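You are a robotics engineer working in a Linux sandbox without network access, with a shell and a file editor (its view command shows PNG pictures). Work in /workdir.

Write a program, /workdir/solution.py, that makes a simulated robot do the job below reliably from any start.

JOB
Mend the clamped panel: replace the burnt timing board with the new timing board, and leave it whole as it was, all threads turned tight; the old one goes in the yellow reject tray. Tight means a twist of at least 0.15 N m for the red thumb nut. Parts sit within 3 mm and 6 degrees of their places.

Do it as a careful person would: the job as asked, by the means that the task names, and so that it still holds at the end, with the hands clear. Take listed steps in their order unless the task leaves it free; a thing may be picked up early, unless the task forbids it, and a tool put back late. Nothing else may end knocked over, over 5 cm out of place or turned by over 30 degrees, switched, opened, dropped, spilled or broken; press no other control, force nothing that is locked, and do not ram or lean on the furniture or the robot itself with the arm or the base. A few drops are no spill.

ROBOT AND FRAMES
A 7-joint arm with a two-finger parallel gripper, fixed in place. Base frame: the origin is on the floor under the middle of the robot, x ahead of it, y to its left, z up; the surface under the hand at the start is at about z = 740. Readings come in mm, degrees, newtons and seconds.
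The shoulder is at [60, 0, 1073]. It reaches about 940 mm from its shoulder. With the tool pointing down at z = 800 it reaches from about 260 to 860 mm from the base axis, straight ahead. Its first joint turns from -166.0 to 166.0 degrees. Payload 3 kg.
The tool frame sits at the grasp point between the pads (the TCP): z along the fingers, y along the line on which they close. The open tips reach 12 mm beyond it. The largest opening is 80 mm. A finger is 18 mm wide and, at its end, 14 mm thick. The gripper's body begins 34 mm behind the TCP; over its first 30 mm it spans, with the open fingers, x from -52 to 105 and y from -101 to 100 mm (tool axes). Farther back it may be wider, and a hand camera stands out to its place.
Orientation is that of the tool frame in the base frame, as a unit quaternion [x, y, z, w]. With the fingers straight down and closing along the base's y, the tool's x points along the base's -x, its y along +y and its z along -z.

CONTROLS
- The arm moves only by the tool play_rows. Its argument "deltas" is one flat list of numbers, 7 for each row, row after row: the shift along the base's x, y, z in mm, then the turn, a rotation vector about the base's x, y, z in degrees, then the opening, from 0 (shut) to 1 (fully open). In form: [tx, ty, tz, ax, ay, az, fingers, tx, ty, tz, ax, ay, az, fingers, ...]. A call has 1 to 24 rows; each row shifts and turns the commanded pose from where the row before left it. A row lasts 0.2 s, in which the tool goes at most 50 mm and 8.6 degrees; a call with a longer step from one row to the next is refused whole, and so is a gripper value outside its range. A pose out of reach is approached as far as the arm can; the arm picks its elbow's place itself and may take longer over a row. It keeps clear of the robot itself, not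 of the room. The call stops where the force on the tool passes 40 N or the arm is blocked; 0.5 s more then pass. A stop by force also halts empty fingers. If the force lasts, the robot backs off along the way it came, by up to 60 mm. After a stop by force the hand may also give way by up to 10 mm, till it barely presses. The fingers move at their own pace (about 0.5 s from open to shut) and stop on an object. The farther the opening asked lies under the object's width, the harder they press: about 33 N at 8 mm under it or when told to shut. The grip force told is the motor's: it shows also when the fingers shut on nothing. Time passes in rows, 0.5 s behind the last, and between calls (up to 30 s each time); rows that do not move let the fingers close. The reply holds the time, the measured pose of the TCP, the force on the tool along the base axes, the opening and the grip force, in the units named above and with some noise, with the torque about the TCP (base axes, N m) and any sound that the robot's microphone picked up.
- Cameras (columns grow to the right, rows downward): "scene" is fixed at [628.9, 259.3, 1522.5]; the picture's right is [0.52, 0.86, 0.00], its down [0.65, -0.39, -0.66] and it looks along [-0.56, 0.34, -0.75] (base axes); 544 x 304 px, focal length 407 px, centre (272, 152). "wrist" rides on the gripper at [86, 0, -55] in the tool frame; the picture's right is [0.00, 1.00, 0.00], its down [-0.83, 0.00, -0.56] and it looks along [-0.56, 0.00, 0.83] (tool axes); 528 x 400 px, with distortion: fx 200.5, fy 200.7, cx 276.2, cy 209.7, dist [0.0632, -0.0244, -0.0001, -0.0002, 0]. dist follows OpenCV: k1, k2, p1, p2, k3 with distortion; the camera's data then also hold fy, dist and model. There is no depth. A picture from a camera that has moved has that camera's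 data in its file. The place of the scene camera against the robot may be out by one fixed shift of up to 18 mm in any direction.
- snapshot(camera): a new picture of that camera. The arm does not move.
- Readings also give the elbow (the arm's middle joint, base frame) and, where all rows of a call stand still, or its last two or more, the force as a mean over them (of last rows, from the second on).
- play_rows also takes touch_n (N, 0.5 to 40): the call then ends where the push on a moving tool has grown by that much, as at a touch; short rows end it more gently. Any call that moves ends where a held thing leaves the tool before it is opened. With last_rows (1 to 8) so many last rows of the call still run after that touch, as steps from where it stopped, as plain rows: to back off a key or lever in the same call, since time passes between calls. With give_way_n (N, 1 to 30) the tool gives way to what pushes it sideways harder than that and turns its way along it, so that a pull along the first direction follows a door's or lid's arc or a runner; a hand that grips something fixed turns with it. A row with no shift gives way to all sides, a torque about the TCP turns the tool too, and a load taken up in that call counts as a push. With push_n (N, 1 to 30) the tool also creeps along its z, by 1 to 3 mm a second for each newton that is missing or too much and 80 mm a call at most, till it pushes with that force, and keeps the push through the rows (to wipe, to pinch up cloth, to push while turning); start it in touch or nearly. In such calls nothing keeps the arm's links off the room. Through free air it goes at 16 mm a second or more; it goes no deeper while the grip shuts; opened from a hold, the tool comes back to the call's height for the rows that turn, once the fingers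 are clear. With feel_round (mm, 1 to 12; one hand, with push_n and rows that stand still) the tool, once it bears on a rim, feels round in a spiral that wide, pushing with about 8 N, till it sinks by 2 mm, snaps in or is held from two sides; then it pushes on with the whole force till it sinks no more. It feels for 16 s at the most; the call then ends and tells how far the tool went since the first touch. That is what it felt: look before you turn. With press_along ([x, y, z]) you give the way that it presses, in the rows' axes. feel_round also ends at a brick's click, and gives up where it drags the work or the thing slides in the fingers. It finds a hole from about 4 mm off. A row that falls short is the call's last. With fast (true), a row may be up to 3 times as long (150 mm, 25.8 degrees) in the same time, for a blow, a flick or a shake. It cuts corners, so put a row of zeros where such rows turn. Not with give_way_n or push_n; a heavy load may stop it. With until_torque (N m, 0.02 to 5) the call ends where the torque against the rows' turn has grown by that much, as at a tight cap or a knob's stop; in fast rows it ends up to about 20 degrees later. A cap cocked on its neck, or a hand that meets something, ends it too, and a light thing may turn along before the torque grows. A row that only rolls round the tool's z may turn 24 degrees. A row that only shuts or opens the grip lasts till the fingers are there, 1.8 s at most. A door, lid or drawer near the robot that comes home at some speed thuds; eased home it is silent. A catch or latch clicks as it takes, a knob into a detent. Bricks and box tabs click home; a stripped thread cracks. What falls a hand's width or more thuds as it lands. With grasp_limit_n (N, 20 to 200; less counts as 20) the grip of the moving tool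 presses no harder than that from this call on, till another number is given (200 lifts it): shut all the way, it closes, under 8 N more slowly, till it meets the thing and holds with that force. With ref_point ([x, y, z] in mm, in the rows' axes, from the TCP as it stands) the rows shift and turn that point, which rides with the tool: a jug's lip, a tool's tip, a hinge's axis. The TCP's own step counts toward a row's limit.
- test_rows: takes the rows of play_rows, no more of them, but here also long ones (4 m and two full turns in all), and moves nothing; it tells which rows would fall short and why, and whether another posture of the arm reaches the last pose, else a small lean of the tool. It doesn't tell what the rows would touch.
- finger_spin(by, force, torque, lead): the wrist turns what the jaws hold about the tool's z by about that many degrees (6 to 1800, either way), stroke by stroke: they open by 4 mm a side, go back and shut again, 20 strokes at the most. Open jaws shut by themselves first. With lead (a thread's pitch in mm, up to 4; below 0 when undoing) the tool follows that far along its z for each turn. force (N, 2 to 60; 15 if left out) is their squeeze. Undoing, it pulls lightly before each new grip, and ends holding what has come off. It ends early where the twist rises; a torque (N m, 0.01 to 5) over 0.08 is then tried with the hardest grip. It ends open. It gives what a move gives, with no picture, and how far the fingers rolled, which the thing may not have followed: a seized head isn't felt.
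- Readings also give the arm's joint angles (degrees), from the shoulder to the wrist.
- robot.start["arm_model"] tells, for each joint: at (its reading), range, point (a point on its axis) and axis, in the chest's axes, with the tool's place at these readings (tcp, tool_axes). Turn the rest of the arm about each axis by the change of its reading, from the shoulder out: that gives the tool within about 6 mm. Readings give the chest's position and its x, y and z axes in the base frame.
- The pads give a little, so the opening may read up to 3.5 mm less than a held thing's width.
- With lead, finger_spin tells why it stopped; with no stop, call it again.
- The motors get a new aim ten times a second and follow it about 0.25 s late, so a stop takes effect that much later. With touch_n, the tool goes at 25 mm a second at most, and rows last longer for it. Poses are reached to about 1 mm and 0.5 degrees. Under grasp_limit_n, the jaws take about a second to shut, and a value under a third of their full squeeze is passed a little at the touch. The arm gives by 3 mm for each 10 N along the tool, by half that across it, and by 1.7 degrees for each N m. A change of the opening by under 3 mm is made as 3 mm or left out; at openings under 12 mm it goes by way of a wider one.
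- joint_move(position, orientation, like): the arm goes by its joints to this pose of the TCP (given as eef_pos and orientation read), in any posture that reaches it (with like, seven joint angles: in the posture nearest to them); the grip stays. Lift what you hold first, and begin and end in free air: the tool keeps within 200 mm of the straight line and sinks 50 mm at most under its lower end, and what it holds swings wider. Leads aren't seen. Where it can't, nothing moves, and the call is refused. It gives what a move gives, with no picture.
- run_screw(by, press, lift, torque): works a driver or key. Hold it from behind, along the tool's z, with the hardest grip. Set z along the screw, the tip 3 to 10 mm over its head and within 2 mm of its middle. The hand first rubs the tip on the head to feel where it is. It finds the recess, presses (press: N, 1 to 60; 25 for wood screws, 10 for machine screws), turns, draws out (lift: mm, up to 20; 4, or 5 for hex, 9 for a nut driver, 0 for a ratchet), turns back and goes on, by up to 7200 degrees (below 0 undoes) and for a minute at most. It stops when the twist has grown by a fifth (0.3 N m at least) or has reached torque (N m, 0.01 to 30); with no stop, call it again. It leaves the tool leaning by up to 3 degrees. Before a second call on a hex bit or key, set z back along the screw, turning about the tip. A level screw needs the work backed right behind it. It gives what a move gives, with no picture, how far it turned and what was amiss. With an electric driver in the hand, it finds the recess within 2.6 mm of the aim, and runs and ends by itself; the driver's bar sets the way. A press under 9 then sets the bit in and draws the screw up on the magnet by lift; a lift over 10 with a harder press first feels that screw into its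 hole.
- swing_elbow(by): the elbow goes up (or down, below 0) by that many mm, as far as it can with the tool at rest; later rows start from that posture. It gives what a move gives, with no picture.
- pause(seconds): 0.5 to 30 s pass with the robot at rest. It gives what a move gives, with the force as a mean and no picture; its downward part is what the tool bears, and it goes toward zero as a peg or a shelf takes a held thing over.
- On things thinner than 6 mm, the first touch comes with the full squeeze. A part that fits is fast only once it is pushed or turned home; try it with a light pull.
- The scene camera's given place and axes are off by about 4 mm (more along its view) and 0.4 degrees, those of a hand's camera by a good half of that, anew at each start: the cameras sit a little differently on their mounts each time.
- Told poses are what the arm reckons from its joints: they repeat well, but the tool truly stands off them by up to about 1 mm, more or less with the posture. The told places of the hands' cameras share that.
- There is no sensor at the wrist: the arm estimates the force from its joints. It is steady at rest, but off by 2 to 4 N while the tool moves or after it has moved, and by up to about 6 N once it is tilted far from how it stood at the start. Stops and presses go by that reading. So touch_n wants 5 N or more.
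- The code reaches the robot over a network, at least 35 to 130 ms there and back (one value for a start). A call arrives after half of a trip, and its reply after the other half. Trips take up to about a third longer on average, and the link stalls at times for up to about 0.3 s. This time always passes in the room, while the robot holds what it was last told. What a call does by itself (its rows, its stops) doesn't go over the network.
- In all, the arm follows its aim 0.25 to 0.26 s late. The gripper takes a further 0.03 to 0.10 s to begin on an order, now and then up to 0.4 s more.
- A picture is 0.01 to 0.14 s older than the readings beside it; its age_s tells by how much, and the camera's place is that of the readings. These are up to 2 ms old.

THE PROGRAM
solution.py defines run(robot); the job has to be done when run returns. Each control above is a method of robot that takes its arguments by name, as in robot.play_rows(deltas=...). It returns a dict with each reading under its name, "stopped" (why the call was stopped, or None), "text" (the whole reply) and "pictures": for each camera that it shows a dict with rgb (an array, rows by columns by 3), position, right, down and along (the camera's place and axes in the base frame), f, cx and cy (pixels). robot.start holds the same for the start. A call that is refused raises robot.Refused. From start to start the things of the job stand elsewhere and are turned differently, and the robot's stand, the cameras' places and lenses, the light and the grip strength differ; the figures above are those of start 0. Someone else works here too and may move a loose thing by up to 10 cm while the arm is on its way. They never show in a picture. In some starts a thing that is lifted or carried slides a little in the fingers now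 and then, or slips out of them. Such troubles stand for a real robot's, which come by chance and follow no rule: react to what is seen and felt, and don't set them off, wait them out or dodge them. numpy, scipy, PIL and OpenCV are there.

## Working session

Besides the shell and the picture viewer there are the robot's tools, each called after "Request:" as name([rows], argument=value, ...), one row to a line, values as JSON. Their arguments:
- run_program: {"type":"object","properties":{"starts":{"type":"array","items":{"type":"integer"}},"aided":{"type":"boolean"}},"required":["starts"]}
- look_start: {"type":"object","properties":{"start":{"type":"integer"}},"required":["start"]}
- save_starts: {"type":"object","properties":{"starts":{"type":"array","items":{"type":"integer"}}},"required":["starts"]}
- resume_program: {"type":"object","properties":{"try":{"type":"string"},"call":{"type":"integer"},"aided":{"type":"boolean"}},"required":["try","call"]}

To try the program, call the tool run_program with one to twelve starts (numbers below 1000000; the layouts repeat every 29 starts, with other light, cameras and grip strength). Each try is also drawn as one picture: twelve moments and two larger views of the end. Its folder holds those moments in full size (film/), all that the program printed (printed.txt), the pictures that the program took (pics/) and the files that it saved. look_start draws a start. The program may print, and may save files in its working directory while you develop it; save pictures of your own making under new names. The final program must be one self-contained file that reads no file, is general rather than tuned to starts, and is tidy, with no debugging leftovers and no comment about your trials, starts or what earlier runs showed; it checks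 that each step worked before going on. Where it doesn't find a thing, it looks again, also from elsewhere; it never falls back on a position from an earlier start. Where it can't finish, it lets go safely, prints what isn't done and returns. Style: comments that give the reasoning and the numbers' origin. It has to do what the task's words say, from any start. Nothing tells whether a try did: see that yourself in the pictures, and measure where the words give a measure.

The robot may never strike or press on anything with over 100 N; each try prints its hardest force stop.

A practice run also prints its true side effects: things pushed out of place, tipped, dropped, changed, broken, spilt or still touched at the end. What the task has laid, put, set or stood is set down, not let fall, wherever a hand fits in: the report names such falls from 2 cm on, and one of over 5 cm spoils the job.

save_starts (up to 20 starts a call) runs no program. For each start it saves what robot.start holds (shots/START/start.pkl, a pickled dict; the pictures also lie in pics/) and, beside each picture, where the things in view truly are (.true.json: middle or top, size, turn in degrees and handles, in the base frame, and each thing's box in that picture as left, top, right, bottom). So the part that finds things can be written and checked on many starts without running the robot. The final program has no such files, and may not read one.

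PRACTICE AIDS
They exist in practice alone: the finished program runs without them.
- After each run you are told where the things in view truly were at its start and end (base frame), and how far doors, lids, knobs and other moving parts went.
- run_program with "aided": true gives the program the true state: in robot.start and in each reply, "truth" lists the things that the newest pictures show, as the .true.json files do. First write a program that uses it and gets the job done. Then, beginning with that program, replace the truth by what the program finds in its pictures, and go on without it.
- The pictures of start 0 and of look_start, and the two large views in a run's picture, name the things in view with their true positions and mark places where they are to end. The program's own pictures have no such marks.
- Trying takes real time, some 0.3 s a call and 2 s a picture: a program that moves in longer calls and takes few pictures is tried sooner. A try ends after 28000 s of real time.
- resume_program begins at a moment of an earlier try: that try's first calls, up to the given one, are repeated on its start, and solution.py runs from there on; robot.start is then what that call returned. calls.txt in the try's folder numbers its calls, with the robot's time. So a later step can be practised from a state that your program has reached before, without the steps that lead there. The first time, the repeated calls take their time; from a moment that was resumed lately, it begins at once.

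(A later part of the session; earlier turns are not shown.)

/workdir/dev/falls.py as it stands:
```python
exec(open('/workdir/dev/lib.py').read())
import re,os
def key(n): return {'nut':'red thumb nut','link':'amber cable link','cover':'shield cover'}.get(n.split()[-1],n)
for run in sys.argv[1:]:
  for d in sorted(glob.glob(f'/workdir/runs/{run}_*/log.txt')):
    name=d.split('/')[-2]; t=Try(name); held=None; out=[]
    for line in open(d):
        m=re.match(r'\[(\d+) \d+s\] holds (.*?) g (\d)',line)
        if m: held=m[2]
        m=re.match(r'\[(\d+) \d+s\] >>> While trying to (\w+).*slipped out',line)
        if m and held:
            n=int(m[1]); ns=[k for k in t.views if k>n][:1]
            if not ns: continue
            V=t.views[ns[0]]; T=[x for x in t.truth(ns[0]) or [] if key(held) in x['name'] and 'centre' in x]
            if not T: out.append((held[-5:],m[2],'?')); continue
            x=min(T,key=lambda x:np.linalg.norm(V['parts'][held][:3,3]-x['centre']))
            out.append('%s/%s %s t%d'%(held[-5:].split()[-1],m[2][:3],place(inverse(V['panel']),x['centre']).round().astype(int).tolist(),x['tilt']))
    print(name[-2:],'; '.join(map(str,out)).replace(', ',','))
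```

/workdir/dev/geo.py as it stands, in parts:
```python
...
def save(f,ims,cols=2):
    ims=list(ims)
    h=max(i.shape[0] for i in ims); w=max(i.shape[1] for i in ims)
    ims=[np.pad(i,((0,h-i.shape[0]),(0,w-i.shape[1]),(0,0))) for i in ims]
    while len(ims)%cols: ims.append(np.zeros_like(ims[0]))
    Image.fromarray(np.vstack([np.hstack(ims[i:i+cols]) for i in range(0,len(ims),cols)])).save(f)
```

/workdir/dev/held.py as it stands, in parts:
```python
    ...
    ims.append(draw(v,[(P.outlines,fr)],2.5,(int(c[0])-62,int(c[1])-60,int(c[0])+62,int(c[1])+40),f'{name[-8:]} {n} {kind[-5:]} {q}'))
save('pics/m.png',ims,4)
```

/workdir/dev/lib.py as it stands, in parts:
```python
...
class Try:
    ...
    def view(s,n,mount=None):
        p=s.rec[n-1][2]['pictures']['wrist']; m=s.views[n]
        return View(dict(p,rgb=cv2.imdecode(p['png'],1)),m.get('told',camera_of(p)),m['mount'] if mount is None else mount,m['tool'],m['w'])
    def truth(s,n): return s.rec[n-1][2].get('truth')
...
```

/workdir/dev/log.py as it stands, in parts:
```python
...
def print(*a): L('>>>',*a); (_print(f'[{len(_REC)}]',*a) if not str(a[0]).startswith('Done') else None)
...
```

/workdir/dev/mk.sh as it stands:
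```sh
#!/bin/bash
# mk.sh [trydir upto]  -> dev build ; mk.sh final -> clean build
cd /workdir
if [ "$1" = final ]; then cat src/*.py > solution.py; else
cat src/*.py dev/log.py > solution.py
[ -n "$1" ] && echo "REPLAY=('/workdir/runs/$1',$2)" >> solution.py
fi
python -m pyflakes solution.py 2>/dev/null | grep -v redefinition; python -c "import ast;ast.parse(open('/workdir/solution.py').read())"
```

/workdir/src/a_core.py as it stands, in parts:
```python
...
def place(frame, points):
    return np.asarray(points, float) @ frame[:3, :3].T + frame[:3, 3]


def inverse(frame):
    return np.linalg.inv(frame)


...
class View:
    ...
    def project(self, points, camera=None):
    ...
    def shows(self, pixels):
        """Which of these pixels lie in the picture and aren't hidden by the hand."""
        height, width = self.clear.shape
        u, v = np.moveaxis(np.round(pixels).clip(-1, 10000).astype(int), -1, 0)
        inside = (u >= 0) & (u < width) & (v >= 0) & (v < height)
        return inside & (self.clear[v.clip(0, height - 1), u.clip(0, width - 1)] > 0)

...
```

```bash
cd /workdir && dev/mk.sh
```

```text
(no output)
```

Request:
run_program(starts=[145,146,147,148,149,150,151,152,153,154,155,156], aided=true)

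```text
start 145: the program ran to its end; ended at 748 s after 473 calls; force stops 0; side effects: none; picture: runs/044_start145/film.png
truly, at the start (base frame, mm): new timing board middle [318.0, 466.0, 761.0], turned -12.0 degrees; shield cover middle [80.0, 591.0, 789.0], turned 0.0 degrees; red thumb nut middle [33.0, 613.0, 797.0], turned 0.0 degrees; red thumb nut middle [127.0, 613.0, 797.0], turned 0.0 degrees; yellow reject tray top [320.0, 633.0, 744.0], turned 180.0 degrees; clear lens middle [-138.0, 668.0, 755.0], turned 180.0 degrees; clear lens middle [-182.0, 668.0, 755.0], turned 180.0 degrees; clear lens middle [-226.0, 668.0, 755.0], turned 180.0 degrees; clear lens middle [-138.0, 713.0, 755.0], turned 180.0 degrees; clear lens middle [-182.0, 713.0, 755.0], turned 180.0 degrees; clear lens middle [-226.0, 713.0, 755.0], turned 180.0 degrees; push rivet middle [-138.0, 758.0, 751.0], turned 180.0 degrees; push rivet middle [-182.0, 758.0, 751.0], turned 180.0 degrees
truly, at the end (base frame, mm): shield cover middle [80.0, 591.0, 789.0], turned 0.0 degrees; red thumb nut middle [33.0, 613.0, 797.0], turned 56.0 degrees; red thumb nut middle [127.0, 613.0, 797.0], turned 46.0 degrees; burnt timing board middle [319.0, 633.0, 747.0], turned 89.0 degrees; yellow reject tray top [320.0, 633.0, 744.0], turned 180.0 degrees; timing board leaflet middle [155.0, 863.0, 873.0], turned 2.0 degrees; yellow reject tray middle [320.0, 633.0, 751.0], turned 0.0 degrees; board rest middle [318.0, 466.0, 749.0], turned -12.0 degrees; clear lens middle [-138.0, 668.0, 755.0], turned 180.0 degrees; clear lens middle [-138.0, 713.0, 755.0], turned 180.0 degrees; push rivet middle [-138.0, 758.0, 751.0], turned 180.0 degrees; clear lens middle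 [-182.0, 668.0, 755.0], turned 180.0 degrees; corner guide middle [-138.0, 803.0, 760.0], turned 0.0 degrees; clear lens middle [-182.0, 713.0, 755.0], turned 180.0 degrees; push rivet middle [-182.0, 758.0, 751.0], turned 180.0 degrees; pink parts mat middle [-182.0, 758.0, 745.0], turned 0.0 degrees
truly, parts that move: small brown carton left bottom flap turns from 90 (shut) to 0 (open) degrees: 0 at the start, 0 to 0 on the way, 0 at the end; small brown carton left wall turns from 90 (shut) to 0 (open) degrees: 2 at the start, 2 to 2 on the way, 2 at the end; small brown carton left top flap turns from 90 (shut) to 0 (open) degrees: 0 at the start, 0 to 0 on the way, 0 at the end; small brown carton front bottom flap turns from 90 (shut) to 0 (open) degrees: 0 at the start, 0 to 0 on the way, 0 at the end; small brown carton front top flap turns from 90 (shut) to 0 (open) degrees: 0 at the start, 0 to 0 on the way, 0 at the end
end

start 146: the program ran to its end; ended at 822 s after 527 calls; force stops 0; side effects: none; picture: runs/044_start146/film.png
truly, at the start (base frame, mm): new timing board middle [563.0, 180.0, 761.0], turned -70.0 degrees; shield cover middle [439.0, 468.0, 789.0], turned -45.0 degrees; amber cable link middle [405.0, 476.0, 780.0], turned -45.0 degrees; amber cable link middle [448.0, 433.0, 780.0], turned -45.0 degrees; red thumb nut middle [421.0, 516.0, 797.0], turned -45.0 degrees; red thumb nut middle [488.0, 450.0, 797.0], turned -45.0 degrees; yellow reject tray top [639.0, 327.0, 744.0], turned 135.0 degrees; board rest middle [563.0, 180.0, 749.0], turned -70.0 degrees; small brown carton left bottom flap middle [653.0, 45.0, 748.0], turned to 0.0 degrees (shut 90.0, open 0.0); yellow reject tray middle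 [639.0, 327.0, 751.0], turned -45.0 degrees; small brown carton left wall middle [709.0, 101.0, 748.0], turned to 2.0 degrees (shut 90.0, open 0.0); small brown carton front bottom flap middle [675.0, 17.0, 742.0], turned to 0.0 degrees (shut 90.0, open 0.0); small brown carton middle [734.0, 76.0, 742.0], turned -45.0 degrees; small brown carton left top flap middle [766.0, 158.0, 748.0], turned to 0.0 degrees (shut 90.0, open 0.0)
truly, at the end (base frame, mm): new timing board middle [448.0, 476.0, 775.0], turned -45.0 degrees; shield cover middle [439.0, 468.0, 789.0], turned -45.0 degrees; amber cable link middle [405.0, 476.0, 780.0], turned -45.0 degrees; amber cable link middle [448.0, 433.0, 780.0], turned -45.0 degrees; red thumb nut middle [421.0, 516.0, 797.0], turned -17.0 degrees; red thumb nut middle [488.0, 450.0, 797.0], turned 12.0 degrees; burnt timing board middle [636.0, 326.0, 747.0], turned 44.0 degrees; yellow reject tray top [639.0, 327.0, 744.0], turned 135.0 degrees; timing board leaflet middle [697.0, 566.0, 873.0], turned -46.0 degrees; yellow reject tray middle [639.0, 327.0, 751.0], turned -45.0 degrees; clear lens middle [339.0, 676.0, 755.0], turned 135.0 degrees; clear lens middle [371.0, 708.0, 755.0], turned 135.0 degrees; board rest middle [563.0, 180.0, 749.0], turned -70.0 degrees; push rivet middle [403.0, 740.0, 751.0], turned 135.0 degrees; clear lens middle [308.0, 707.0, 755.0], turned 135.0 degrees; corner guide middle [435.0, 771.0, 760.0], turned -45.0 degrees
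truly, parts that move: small brown carton left bottom flap turns from 90 (shut) to 0 (open) degrees: 0 at the start, 0 to 0 on the way, 0 at the end; small brown carton left wall turns from 90 (shut) to 0 (open) degrees: 2 at the start, 2 to 2 on the way, 2 at the end; small brown carton front bottom flap turns from 90 (shut) to 0 (open) degrees: 0 at the start, 0 to 0 on the way, 0 at the end; small brown carton left top flap turns from 90 (shut) to 0 (open) degrees: 0 at the start, 0 to 0 on the way, 0 at the end; small brown carton front top flap turns from 90 (shut) to 0 (open) degrees: 0 at the start, 0 to 0 on the way, 0 at the end
[252] While trying to fit the new timing board: it slipped out of the fingers.
end

start 147: the program ran to its end; ended at 790 s after 480 calls; force stops 0; side effects: none; picture: runs/044_start147/film.png
truly, at the start (base frame, mm): new timing board middle [647.0, 212.0, 761.0], turned -13.0 degrees; shield cover middle [546.0, 503.0, 789.0], turned -45.0 degrees; red thumb nut middle [528.0, 552.0, 797.0], turned -45.0 degrees; red thumb nut middle [594.0, 485.0, 797.0], turned -45.0 degrees; yellow reject tray top [745.0, 363.0, 744.0], turned 135.0 degrees; clear lens middle [445.0, 711.0, 755.0], turned 135.0 degrees
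truly, at the end (base frame, mm): shield cover middle [546.0, 503.0, 789.0], turned -45.0 degrees; red thumb nut middle [528.0, 552.0, 797.0], turned -12.0 degrees; red thumb nut middle [594.0, 485.0, 797.0], turned 0.0 degrees; burnt timing board middle [743.0, 362.0, 747.0], turned 44.0 degrees; yellow reject tray top [745.0, 363.0, 744.0], turned 135.0 degrees; timing board leaflet middle [800.0, 599.0, 873.0], turned -49.0 degrees; yellow reject tray middle [745.0, 363.0, 751.0], turned -45.0 degrees; clear lens middle [445.0, 711.0, 755.0], turned 135.0 degrees; clear lens middle [477.0, 743.0, 755.0], turned 135.0 degrees; board rest middle [647.0, 212.0, 749.0], turned -13.0 degrees; push rivet middle [509.0, 775.0, 751.0], turned 135.0 degrees; clear lens middle [414.0, 742.0, 755.0], turned 135.0 degrees; corner guide middle [541.0, 807.0, 760.0], turned -45.0 degrees; clear lens middle [446.0, 774.0, 755.0], turned 135.0 degrees; push rivet middle [478.0, 806.0, 751.0], turned 135.0 degrees; pink parts mat middle [478.0, 806.0, 745.0], turned -45.0 degrees
truly, parts that move: small brown carton left bottom flap turns from 90 (shut) to 0 (open) degrees: 0 at the start, 0 to 0 on the way, 0 at the end; small brown carton left wall turns from 90 (shut) to 0 (open) degrees: 2 at the start, 2 to 2 on the way, 2 at the end; small brown carton left top flap turns from 90 (shut) to 0 (open) degrees: 0 at the start, 0 to 0 on the way, 0 at the end; small brown carton front top flap turns from 90 (shut) to 0 (open) degrees: 0 at the start, 0 to 0 on the way, 0 at the end; small brown carton front bottom flap turns from 90 (shut) to 0 (open) degrees: 0 at the start, 0 to 0 on the way, 0 at the end; small brown carton back wall turns from 90 (shut) to 0 (open) degrees: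 178 at the start, 178 to 178 on the way, 178 at the end
end

start 148: the program ran to its end; ended at 765 s after 479 calls; force stops 0; side effects: none; picture: runs/044_start148/film.png
truly, at the start (base frame, mm): new timing board middle [364.0, 433.0, 761.0], turned 0.0 degrees; shield cover middle [180.0, 591.0, 789.0], turned 0.0 degrees; red thumb nut middle [133.0, 613.0, 797.0], turned 0.0 degrees; red thumb nut middle [227.0, 613.0, 797.0], turned 0.0 degrees; yellow reject tray top [420.0, 633.0, 744.0], turned 180.0 degrees; board rest middle [364.0, 433.0, 749.0], turned 0.0 degrees
truly, at the end (base frame, mm): shield cover middle [180.0, 591.0, 789.0], turned 0.0 degrees; red thumb nut middle [133.0, 613.0, 797.0], turned 134.0 degrees; red thumb nut middle [227.0, 613.0, 797.0], turned 57.0 degrees; burnt timing board middle [421.0, 630.0, 747.0], turned 90.0 degrees; yellow reject tray top [420.0, 633.0, 744.0], turned 180.0 degrees; yellow reject tray middle [420.0, 633.0, 751.0], turned 0.0 degrees; timing board leaflet middle [325.0, 877.0, 873.0], turned -3.0 degrees; board rest middle [364.0, 433.0, 749.0], turned 0.0 degrees; clear lens middle [-38.0, 668.0, 755.0], turned 180.0 degrees; clear lens middle [-38.0, 713.0, 755.0], turned 180.0 degrees; push rivet middle [-38.0, 758.0, 751.0], turned 180.0 degrees; clear lens middle [-82.0, 668.0, 755.0], turned 180.0 degrees; corner guide middle [-38.0, 803.0, 760.0], turned 0.0 degrees; clear lens middle [-82.0, 713.0, 755.0], turned 180.0 degrees; push rivet middle [-82.0, 758.0, 751.0], turned 180.0 degrees; pink parts mat middle [-82.0, 758.0, 745.0], turned 0.0 degrees
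truly, parts that move: small brown carton left bottom flap turns from 90 (shut) to 0 (open) degrees: 0 at the start, 0 to 0 on the way, 0 at the end; small brown carton left wall turns from 90 (shut) to 0 (open) degrees: 2 at the start, 2 to 2 on the way, 2 at the end; small brown carton left top flap turns from 90 (shut) to 0 (open) degrees: 0 at the start, 0 to 0 on the way, 0 at the end; small brown carton front bottom flap turns from 90 (shut) to 0 (open) degrees: 0 at the start, 0 to 0 on the way, 0 at the end; small brown carton front top flap turns from 90 (shut) to 0 (open) degrees: 0 at the start, 0 to 0 on the way, 0 at the end
[168] While trying to take off the left thumb nut: it slipped out of the fingers.
[270] While trying to plug in the left cable link: the left cable link has slid in the fingers.
end

start 149: the program ran to its end; ended at 782 s after 500 calls; force stops 0; side effects: none; picture: runs/044_start149/film.png
truly, at the start (base frame, mm): new timing board middle [175.0, 417.0, 761.0], turned -18.0 degrees; shield cover middle [30.0, 591.0, 789.0], turned 0.0 degrees; amber cable link middle [0.0, 573.0, 780.0], turned 0.0 degrees; amber cable link middle [60.0, 573.0, 780.0], turned 0.0 degrees; red thumb nut middle [-17.0, 613.0, 797.0], turned 0.0 degrees; red thumb nut middle [77.0, 613.0, 797.0], turned 0.0 degrees; burnt timing board middle [30.0, 603.0, 775.0], turned 0.0 degrees; yellow reject tray top [270.0, 633.0, 744.0], turned -180.0 degrees; board rest middle [175.0, 417.0, 749.0], turned -18.0 degrees; yellow reject tray middle [270.0, 633.0, 751.0], turned 0.0 degrees; timing board leaflet middle [122.0, 874.0, 873.0], turned -13.0 degrees; clear lens middle [-188.0, 668.0, 755.0], turned -180.0 degrees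; clear lens middle [-188.0, 713.0, 755.0], turned -180.0 degrees
truly, at the end (base frame, mm): new timing board middle [29.0, 602.0, 775.0], turned 0.0 degrees; shield cover middle [31.0, 591.0, 789.0], turned 0.0 degrees; amber cable link middle [0.0, 573.0, 780.0], turned 0.0 degrees; amber cable link middle [60.0, 573.0, 780.0], turned 0.0 degrees; red thumb nut middle [-17.0, 613.0, 797.0], turned 33.0 degrees; red thumb nut middle [77.0, 613.0, 797.0], turned 123.0 degrees; burnt timing board middle [269.0, 632.0, 747.0], turned 89.0 degrees; yellow reject tray top [270.0, 633.0, 744.0], turned -180.0 degrees; yellow reject tray middle [270.0, 633.0, 751.0], turned 0.0 degrees; timing board leaflet middle [122.0, 874.0, 873.0], turned -13.0 degrees; board rest middle [175.0, 417.0, 749.0], turned -18.0 degrees; clear lens middle [-188.0, 668.0, 755.0], turned -180.0 degrees; clear lens middle [-188.0, 713.0, 755.0], turned -180.0 degrees; push rivet middle [-188.0, 758.0, 751.0], turned -180.0 degrees; clear lens middle [-232.0, 668.0, 755.0], turned -180.0 degrees; corner guide middle [-188.0, 803.0, 760.0], turned 0.0 degrees
truly, parts that move: small brown carton left bottom flap turns from 90 (shut) to 0 (open) degrees: 0 at the start, 0 to 0 on the way, 0 at the end; small brown carton left wall turns from 90 (shut) to 0 (open) degrees: 2 at the start, 2 to 2 on the way, 2 at the end; small brown carton left top flap turns from 90 (shut) to 0 (open) degrees: 0 at the start, 0 to 0 on the way, 0 at the end; small brown carton front bottom flap turns from 90 (shut) to 0 (open) degrees: 0 at the start, 0 to 0 on the way, 0 at the end; small brown carton front top flap turns from 90 (shut) to 0 (open) degrees: 0 at the start, 0 to 0 on the way, 0 at the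 end
[93] While trying to take off the right thumb nut: it slipped out of the fingers.
[302] While trying to plug in the right cable link: the right cable link has slid in the fingers.
[303] While trying to plug in the right cable link: it slipped out of the fingers.
end

start 150: the program ran to its end; ended at 764 s after 478 calls; force stops 0; side effects: none; picture: runs/044_start150/film.png
truly, at the start (base frame, mm): new timing board middle [361.0, 222.0, 761.0], turned -41.0 degrees; shield cover middle [404.0, 432.0, 789.0], turned -45.0 degrees; red thumb nut middle [386.0, 481.0, 797.0], turned -45.0 degrees; red thumb nut middle [453.0, 414.0, 797.0], turned -45.0 degrees; yellow reject tray top [603.0, 292.0, 744.0], turned 135.0 degrees; clear lens middle [304.0, 641.0, 755.0], turned 135.0 degrees; board rest middle [361.0, 222.0, 749.0], turned -41.0 degrees; clear lens middle [273.0, 672.0, 755.0], turned 135.0 degrees
truly, at the end (base frame, mm): shield cover middle [404.0, 433.0, 789.0], turned -45.0 degrees; red thumb nut middle [386.0, 481.0, 797.0], turned 10.0 degrees; red thumb nut middle [453.0, 414.0, 797.0], turned -10.0 degrees; burnt timing board middle [600.0, 291.0, 747.0], turned 47.0 degrees; yellow reject tray top [603.0, 292.0, 744.0], turned 135.0 degrees; timing board leaflet middle [694.0, 507.0, 873.0], turned -45.0 degrees; yellow reject tray middle [603.0, 292.0, 751.0], turned -45.0 degrees; board rest middle [361.0, 222.0, 749.0], turned -41.0 degrees; clear lens middle [336.0, 672.0, 755.0], turned 135.0 degrees; push rivet middle [368.0, 704.0, 751.0], turned 135.0 degrees; corner guide middle [400.0, 736.0, 760.0], turned -45.0 degrees; clear lens middle [305.0, 704.0, 755.0], turned 135.0 degrees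; push rivet middle [337.0, 735.0, 751.0], turned 135.0 degrees; pink parts mat middle [337.0, 735.0, 745.0], turned -45.0 degrees; corner guide middle [431.0, 768.0, 760.0], turned -45.0 degrees; diffuser post middle [368.0, 767.0, 760.0], turned 135.0 degrees
truly, parts that move: small brown carton left top flap turns from 90 (shut) to 0 (open) degrees: 0 at the start, 0 to 0 on the way, 0 at the end; small brown carton left bottom flap turns from 90 (shut) to 0 (open) degrees: 0 at the start, 0 to 0 on the way, 0 at the end; small brown carton left wall turns from 90 (shut) to 0 (open) degrees: 2 at the start, 2 to 2 on the way, 2 at the end; small brown carton front bottom flap turns from 90 (shut) to 0 (open) degrees: 0 at the start, 0 to 0 on the way, 0 at the end; small brown carton front top flap turns from 90 (shut) to 0 (open) degrees: 0 at the start, 0 to 0 on the way, 0 at the end
end

start 151: the program ran to its end; ended at 780 s after 480 calls; force stops 0; side effects: none; picture: runs/044_start151/film.png
truly, at the start (base frame, mm): new timing board middle [330.0, 550.0, 761.0], turned -6.0 degrees; shield cover middle [80.0, 691.0, 789.0], turned 0.0 degrees; red thumb nut middle [33.0, 713.0, 797.0], turned 0.0 degrees; red thumb nut middle [127.0, 713.0, 797.0], turned 0.0 degrees; yellow reject tray top [320.0, 733.0, 744.0], turned -180.0 degrees; board rest middle [330.0, 550.0, 749.0], turned -6.0 degrees; yellow reject tray middle [320.0, 733.0, 751.0], turned 0.0 degrees
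truly, at the end (base frame, mm): shield cover middle [79.0, 691.0, 789.0], turned 0.0 degrees; red thumb nut middle [33.0, 713.0, 797.0], turned 44.0 degrees; red thumb nut middle [127.0, 713.0, 797.0], turned 67.0 degrees; burnt timing board middle [319.0, 732.0, 747.0], turned 90.0 degrees; yellow reject tray top [320.0, 733.0, 744.0], turned -180.0 degrees; yellow reject tray middle [320.0, 733.0, 751.0], turned 0.0 degrees; timing board leaflet middle [194.0, 975.0, 873.0], turned -5.0 degrees; board rest middle [330.0, 550.0, 749.0], turned -6.0 degrees; clear lens middle [-138.0, 768.0, 755.0], turned -180.0 degrees; clear lens middle [-138.0, 813.0, 755.0], turned -180.0 degrees; push rivet middle [-138.0, 858.0, 751.0], turned -180.0 degrees; clear lens middle [-182.0, 768.0, 755.0], turned -180.0 degrees; corner guide middle [-138.0, 903.0, 760.0], turned 0.0 degrees; clear lens middle [-182.0, 813.0, 755.0], turned -180.0 degrees; push rivet middle [-182.0, 858.0, 751.0], turned -180.0 degrees; pink parts mat middle [-182.0, 858.0, 745.0], turned 0.0 degrees
truly, parts that move: small brown carton left bottom flap turns from 90 (shut) to 0 (open) degrees: 0 at the start, 0 to 0 on the way, 0 at the end; small brown carton left wall turns from 90 (shut) to 0 (open) degrees: 2 at the start, 2 to 2 on the way, 2 at the end; small brown carton left top flap turns from 90 (shut) to 0 (open) degrees: 0 at the start, 0 to 0 on the way, 0 at the end; small brown carton front bottom flap turns from 90 (shut) to 0 (open) degrees: 0 at the start, 0 to 0 on the way, 0 at the end; small brown carton front top flap turns from 90 (shut) to 0 (open) degrees: 0 at the start, 0 to 0 on the way, 0 at the end
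end

start 152: the program ran to its end; ended at 814 s after 514 calls; force stops 0; side effects: none; picture: runs/044_start152/film.png
truly, at the start (base frame, mm): new timing board middle [271.0, 522.0, 761.0], turned 31.0 degrees; shield cover middle [30.0, 641.0, 789.0], turned 0.0 degrees; amber cable link middle [0.0, 623.0, 780.0], turned 0.0 degrees; amber cable link middle [60.0, 623.0, 780.0], turned 0.0 degrees; red thumb nut middle [-17.0, 663.0, 797.0], turned 0.0 degrees; red thumb nut middle [77.0, 663.0, 797.0], turned 0.0 degrees; yellow reject tray top [270.0, 683.0, 744.0], turned 180.0 degrees; board rest middle [271.0, 522.0, 749.0], turned 31.0 degrees
truly, at the end (base frame, mm): shield cover middle [31.0, 642.0, 789.0], turned 0.0 degrees; amber cable link middle [0.0, 623.0, 780.0], turned 0.0 degrees; amber cable link middle [60.0, 623.0, 780.0], turned 0.0 degrees; red thumb nut middle [-17.0, 663.0, 797.0], turned 44.0 degrees; red thumb nut middle [77.0, 663.0, 797.0], turned 74.0 degrees; burnt timing board middle [269.0, 686.0, 747.0], turned 90.0 degrees; yellow reject tray top [270.0, 683.0, 744.0], turned 180.0 degrees; timing board leaflet middle [173.0, 889.0, 873.0], turned -1.0 degrees; yellow reject tray middle [270.0, 683.0, 751.0], turned 0.0 degrees; board rest middle [271.0, 522.0, 749.0], turned 31.0 degrees; clear lens middle [-188.0, 718.0, 755.0], turned 180.0 degrees; clear lens middle [-232.0, 718.0, 755.0], turned 180.0 degrees; corner guide middle [-188.0, 853.0, 760.0], turned 0.0 degrees; clear lens middle [-232.0, 763.0, 755.0], turned 180.0 degrees; pink parts mat middle [-232.0, 808.0, 745.0], turned 0.0 degrees; corner guide middle [-188.0, 898.0, 760.0], turned 0.0 degrees
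truly, parts that move: small brown carton left bottom flap turns from 90 (shut) to 0 (open) degrees: 0 at the start, 0 to 0 on the way, 0 at the end; small brown carton left wall turns from 90 (shut) to 0 (open) degrees: 2 at the start, 2 to 2 on the way, 2 at the end; small brown carton left top flap turns from 90 (shut) to 0 (open) degrees: 0 at the start, 0 to 0 on the way, 0 at the end; small brown carton front bottom flap turns from 90 (shut) to 0 (open) degrees: 0 at the start, 0 to 0 on the way, 0 at the end; small brown carton front top flap turns from 90 (shut) to 0 (open) degrees: 0 at the start, 0 to 0 on the way, 0 at the end
end

start 153: the program ran to its end; ended at 799 s after 475 calls; force stops 0; side effects: none; picture: runs/044_start153/film.png
truly, at the start (base frame, mm): new timing board middle [299.0, 550.0, 761.0], turned 2.0 degrees; shield cover middle [30.0, 641.0, 789.0], turned 0.0 degrees; red thumb nut middle [-17.0, 663.0, 797.0], turned 0.0 degrees; red thumb nut middle [77.0, 663.0, 797.0], turned 0.0 degrees; yellow reject tray top [270.0, 683.0, 744.0], turned 180.0 degrees; board rest middle [299.0, 550.0, 749.0], turned 2.0 degrees; small brown carton left bottom flap middle [480.0, 493.0, 748.0], turned to 0.0 degrees (shut 90.0, open 0.0); yellow reject tray middle [270.0, 683.0, 751.0], turned 0.0 degrees
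truly, at the end (base frame, mm): shield cover middle [31.0, 641.0, 789.0], turned 0.0 degrees; red thumb nut middle [-17.0, 663.0, 797.0], turned 34.0 degrees; red thumb nut middle [77.0, 663.0, 797.0], turned 43.0 degrees; burnt timing board middle [271.0, 679.0, 747.0], turned 90.0 degrees; yellow reject tray top [270.0, 683.0, 744.0], turned 180.0 degrees; yellow reject tray middle [270.0, 683.0, 751.0], turned 0.0 degrees; timing board leaflet middle [124.0, 941.0, 873.0], turned 13.0 degrees; board rest middle [299.0, 550.0, 749.0], turned 2.0 degrees; clear lens middle [-188.0, 718.0, 755.0], turned 180.0 degrees; clear lens middle [-188.0, 763.0, 755.0], turned 180.0 degrees; push rivet middle [-188.0, 808.0, 751.0], turned 180.0 degrees; corner guide middle [-188.0, 853.0, 760.0], turned 0.0 degrees; clear lens middle [-232.0, 763.0, 755.0], turned 180.0 degrees; push rivet middle [-232.0, 808.0, 751.0], turned 180.0 degrees; pink parts mat middle [-232.0, 808.0, 745.0], turned 0.0 degrees; diffuser post middle [-232.0, 853.0, 760.0], turned 180.0 degrees
truly, parts that move: small brown carton left bottom flap turns from 90 (shut) to 0 (open) degrees: 0 at the start, 0 to 0 on the way, 0 at the end; small brown carton left wall turns from 90 (shut) to 0 (open) degrees: 2 at the start, 2 to 2 on the way, 2 at the end; small brown carton left top flap turns from 90 (shut) to 0 (open) degrees: 0 at the start, 0 to 0 on the way, 0 at the end; small brown carton front bottom flap turns from 90 (shut) to 0 (open) degrees: 0 at the start, 0 to 0 on the way, 0 at the end; small brown carton front top flap turns from 90 (shut) to 0 (open) degrees: 0 at the start, 0 to 0 on the way, 0 at the end
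end

start 154: the program ran to its end; ended at 813 s after 516 calls; force stops 0; side effects: none; picture: runs/044_start154/film.png
truly, at the start (base frame, mm): new timing board middle [399.0, 568.0, 761.0], turned 20.0 degrees; shield cover middle [130.0, 691.0, 789.0], turned 0.0 degrees; red thumb nut middle [83.0, 713.0, 797.0], turned 0.0 degrees; red thumb nut middle [177.0, 713.0, 797.0], turned 0.0 degrees; yellow reject tray top [370.0, 733.0, 744.0], turned 180.0 degrees; board rest middle [399.0, 568.0, 749.0], turned 20.0 degrees; yellow reject tray middle [370.0, 733.0, 751.0], turned 0.0 degrees
truly, at the end (base frame, mm): shield cover middle [130.0, 691.0, 789.0], turned 0.0 degrees; red thumb nut middle [83.0, 713.0, 797.0], turned 45.0 degrees; red thumb nut middle [177.0, 713.0, 797.0], turned 55.0 degrees; burnt timing board middle [370.0, 731.0, 747.0], turned 89.0 degrees; yellow reject tray top [370.0, 733.0, 744.0], turned 180.0 degrees; yellow reject tray middle [370.0, 733.0, 751.0], turned 0.0 degrees; timing board leaflet middle [253.0, 1007.0, 873.0], turned -13.0 degrees; clear lens middle [-88.0, 768.0, 755.0], turned 180.0 degrees; board rest middle [399.0, 568.0, 749.0], turned 20.0 degrees; clear lens middle [-88.0, 813.0, 755.0], turned 180.0 degrees; push rivet middle [-88.0, 858.0, 751.0], turned 180.0 degrees; clear lens middle [-132.0, 768.0, 755.0], turned 180.0 degrees; corner guide middle [-88.0, 903.0, 760.0], turned 0.0 degrees; clear lens middle [-132.0, 813.0, 755.0], turned 180.0 degrees; push rivet middle [-132.0, 858.0, 751.0], turned 180.0 degrees; pink parts mat middle [-132.0, 858.0, 745.0], turned 0.0 degrees
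truly, parts that move: small brown carton left bottom flap turns from 90 (shut) to 0 (open) degrees: 0 at the start, 0 to 0 on the way, 0 at the end; small brown carton left wall turns from 90 (shut) to 0 (open) degrees: 2 at the start, 2 to 2 on the way, 2 at the end; small brown carton left top flap turns from 90 (shut) to 0 (open) degrees: 0 at the start, 0 to 0 on the way, 0 at the end; small brown carton front bottom flap turns from 90 (shut) to 0 (open) degrees: 0 at the start, 0 to 0 on the way, 0 at the end; small brown carton front top flap turns from 90 (shut) to 0 (open) degrees: 0 at the start, 0 to 0 on the way, 0 at the end; small brown carton back bottom flap turns from 90 (shut) to 0 (open) degrees: 0 at the start, 0 to 0 on the way, 0 at the end
end

start 155: the program ran to its end; ended at 761 s after 473 calls; force stops 0; side effects: none; picture: runs/044_start155/film.png
truly, at the start (base frame, mm): new timing board middle [339.0, 569.0, 761.0], turned -14.0 degrees; shield cover middle [130.0, 691.0, 789.0], turned 0.0 degrees; red thumb nut middle [83.0, 713.0, 797.0], turned 0.0 degrees; red thumb nut middle [177.0, 713.0, 797.0], turned 0.0 degrees; yellow reject tray top [370.0, 733.0, 744.0], turned -180.0 degrees; board rest middle [339.0, 569.0, 749.0], turned -14.0 degrees; small brown carton left bottom flap middle [580.0, 543.0, 748.0], turned to 0.0 degrees (shut 90.0, open 0.0); small brown carton front bottom flap middle [615.0, 539.0, 742.0], turned to 0.0 degrees (shut 90.0, open 0.0); small brown carton left wall middle [580.0, 623.0, 748.0], turned to 2.0 degrees (shut 90.0, open 0.0); small brown carton middle [615.0, 623.0, 742.0], turned 0.0 degrees; yellow reject tray middle [370.0, 733.0, 751.0], turned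 0.0 degrees; small brown carton left top flap middle [580.0, 703.0, 748.0], turned to 0.0 degrees (shut 90.0, open 0.0)
truly, at the end (base frame, mm): shield cover middle [130.0, 691.0, 789.0], turned 0.0 degrees; red thumb nut middle [83.0, 713.0, 797.0], turned 46.0 degrees; red thumb nut middle [177.0, 713.0, 797.0], turned 57.0 degrees; burnt timing board middle [370.0, 731.0, 747.0], turned 90.0 degrees; yellow reject tray top [370.0, 733.0, 744.0], turned -180.0 degrees; yellow reject tray middle [370.0, 733.0, 751.0], turned 0.0 degrees; board rest middle [339.0, 569.0, 749.0], turned -14.0 degrees; timing board leaflet middle [248.0, 991.0, 873.0], turned 10.0 degrees; clear lens middle [-88.0, 768.0, 755.0], turned -180.0 degrees; clear lens middle [-88.0, 813.0, 755.0], turned -180.0 degrees; push rivet middle [-88.0, 858.0, 751.0], turned -180.0 degrees; clear lens middle [-132.0, 768.0, 755.0], turned -180.0 degrees; corner guide middle [-88.0, 903.0, 760.0], turned 0.0 degrees; clear lens middle [-132.0, 813.0, 755.0], turned -180.0 degrees; push rivet middle [-132.0, 858.0, 751.0], turned -180.0 degrees; pink parts mat middle [-132.0, 858.0, 745.0], turned 0.0 degrees
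truly, parts that move: small brown carton left bottom flap turns from 90 (shut) to 0 (open) degrees: 0 at the start, 0 to 0 on the way, 0 at the end; small brown carton front bottom flap turns from 90 (shut) to 0 (open) degrees: 0 at the start, 0 to 0 on the way, 0 at the end; small brown carton left wall turns from 90 (shut) to 0 (open) degrees: 2 at the start, 2 to 2 on the way, 2 at the end; small brown carton left top flap turns from 90 (shut) to 0 (open) degrees: 0 at the start, 0 to 0 on the way, 0 at the end; small brown carton front top flap turns from 90 (shut) to 0 (open) degrees: 0 at the start, 0 to 0 on the way, 0 at the end
end

start 156: the program ran to its end; ended at 763 s after 472 calls; force stops 0; side effects: none; picture: runs/044_start156/film.png
truly, at the start (base frame, mm): new timing board middle [364.0, 583.0, 761.0], turned 5.0 degrees; shield cover middle [80.0, 691.0, 789.0], turned 0.0 degrees; red thumb nut middle [33.0, 713.0, 797.0], turned 0.0 degrees; red thumb nut middle [127.0, 713.0, 797.0], turned 0.0 degrees; yellow reject tray top [320.0, 733.0, 744.0], turned 180.0 degrees; board rest middle [364.0, 583.0, 749.0], turned 5.0 degrees; clear lens middle [-138.0, 768.0, 755.0], turned 180.0 degrees
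truly, at the end (base frame, mm): shield cover middle [81.0, 691.0, 789.0], turned 0.0 degrees; red thumb nut middle [33.0, 713.0, 797.0], turned 43.0 degrees; red thumb nut middle [127.0, 713.0, 797.0], turned 46.0 degrees; burnt timing board middle [320.0, 734.0, 747.0], turned 90.0 degrees; yellow reject tray top [320.0, 733.0, 744.0], turned 180.0 degrees; yellow reject tray middle [320.0, 733.0, 751.0], turned 0.0 degrees; timing board leaflet middle [207.0, 1002.0, 873.0], turned -17.0 degrees; clear lens middle [-138.0, 768.0, 755.0], turned 180.0 degrees; board rest middle [364.0, 583.0, 749.0], turned 5.0 degrees; clear lens middle [-138.0, 813.0, 755.0], turned 180.0 degrees; push rivet middle [-138.0, 858.0, 751.0], turned 180.0 degrees; clear lens middle [-182.0, 768.0, 755.0], turned 180.0 degrees; corner guide middle [-138.0, 903.0, 760.0], turned 0.0 degrees; clear lens middle [-182.0, 813.0, 755.0], turned 180.0 degrees; push rivet middle [-182.0, 858.0, 751.0], turned 180.0 degrees; pink parts mat middle [-182.0, 858.0, 745.0], turned 0.0 degrees
truly, parts that move: small brown carton left bottom flap turns from 90 (shut) to 0 (open) degrees: 0 at the start, 0 to 0 on the way, 0 at the end; small brown carton left wall turns from 90 (shut) to 0 (open) degrees: 2 at the start, 2 to 2 on the way, 2 at the end; small brown carton left top flap turns from 90 (shut) to 0 (open) degrees: 0 at the start, 0 to 0 on the way, 0 at the end; small brown carton front top flap turns from 90 (shut) to 0 (open) degrees: 0 at the start, 0 to 0 on the way, 0 at the end; small brown carton front bottom flap turns from 90 (shut) to 0 (open) degrees: 0 at the start, 0 to 0 on the way, 0 at the end
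end
```

```bash
cd /workdir && python dev/falls.py 043 044 | grep " ."; python - <<'E'
exec(open('/workdir/dev/lib.py').read())
for name in ['040_start104','043_start129','044_start146','044_start148','044_start149']:
    t=Try(name)
    for i,(n,k,r) in enumerate(t.rec):
        if 'left the tool' in (r.get('stopped') or ''):
            V=t.views[max(m for m in t.views if m<=i)]; d=np.array(k['deltas']).reshape(-1,7)
            print(name,i+1,V['held'],r['stopped'][:18],'of',len(d),'tool at',place(inverse(V['panel']),r['eef_pos']).round())
E
```

```text
29 nut/tak [-97,-217,7] t0
46 board/fit [145,-80,22] t20
48 nut/tak [-75,-118,7] t0
49 nut/tak [4,-125,7] t0; link/plu [30,-40,41] t0
040_start104 93 right thumb nut stopped in row 19: of 22 tool at [ -35. -214.   56.]
043_start129 174 left thumb nut stopped in row 19: of 20 tool at [-100. -226.   55.]
044_start146 252 new timing board stopped in row 13: of 19 tool at [104. -55.  69.]
044_start148 168 left thumb nut stopped in row 11: of 20 tool at [ -80. -140.   67.]
044_start149 93 right thumb nut stopped in row 13: of 22 tool at [  -8. -145.   66.]
044_start149 303 right cable link stopped in row 1:  of 15 tool at [ 29. -40.  60.]
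```

```bash
cd /workdir && cp -r src /tmp/src_044 && python - <<'E'
exec(open('/workdir/dev/lib.py').read())
ims=[]
for name,key in (('034_start59','nut'),('034_start65','link'),('034_start66','nut')):
    t=Try(name); C=[]
    for n in t.views:
        for x in t.truth(n) or []:
            if key in x['name'] and x.get('tilt',0)>60:
                v=t.view(n); c=v.project(np.array(x['centre'])); d=np.linalg.norm(v.camera[:3,3]-x['centre'])
                if v.shows(c): C.append((n,d,c,x))
    print(name,[(n,int(d)) for n,d,c,x in C][:12],C[0][3]['size'])
    C.sort(key=lambda c:c[1]); 
    for n,d,c,x in [C[0],C[len(C)//2],C[-1]]:
        v=t.view(n); im=cv2.getRectSubPix((255*(v.rgb/255)**.75).astype(np.uint8),(130,100) if d<150 else (65,50),tuple(map(float,c))); im=cv2.resize(im,(325,250),interpolation=cv2.INTER_CUBIC)
        cv2.putText(im,f'{name[-2:]} {n} d{d:.0f}',(4,14),0,.5,(0,255,0),1); ims.append(im)
save('pics/m.png',ims,3)
E
```

```text
034_start59 [(96, 226), (98, 109), (100, 246), (102, 103), (104, 131), (110, 247), (112, 103), (114, 133), (121, 247), (123, 103), (125, 131), (132, 248)] [26.0, 26.0, 14.0]
034_start65 [(228, 216), (230, 118), (236, 115), (253, 114), (269, 301), (271, 314), (283, 261), (285, 227), (287, 228), (289, 217), (296, 203), (299, 134)] [26.0, 31.0, 9.0]
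034_start66 [(189, 206), (191, 231), (193, 228), (195, 312)] [26.0, 26.0, 14.0]
```

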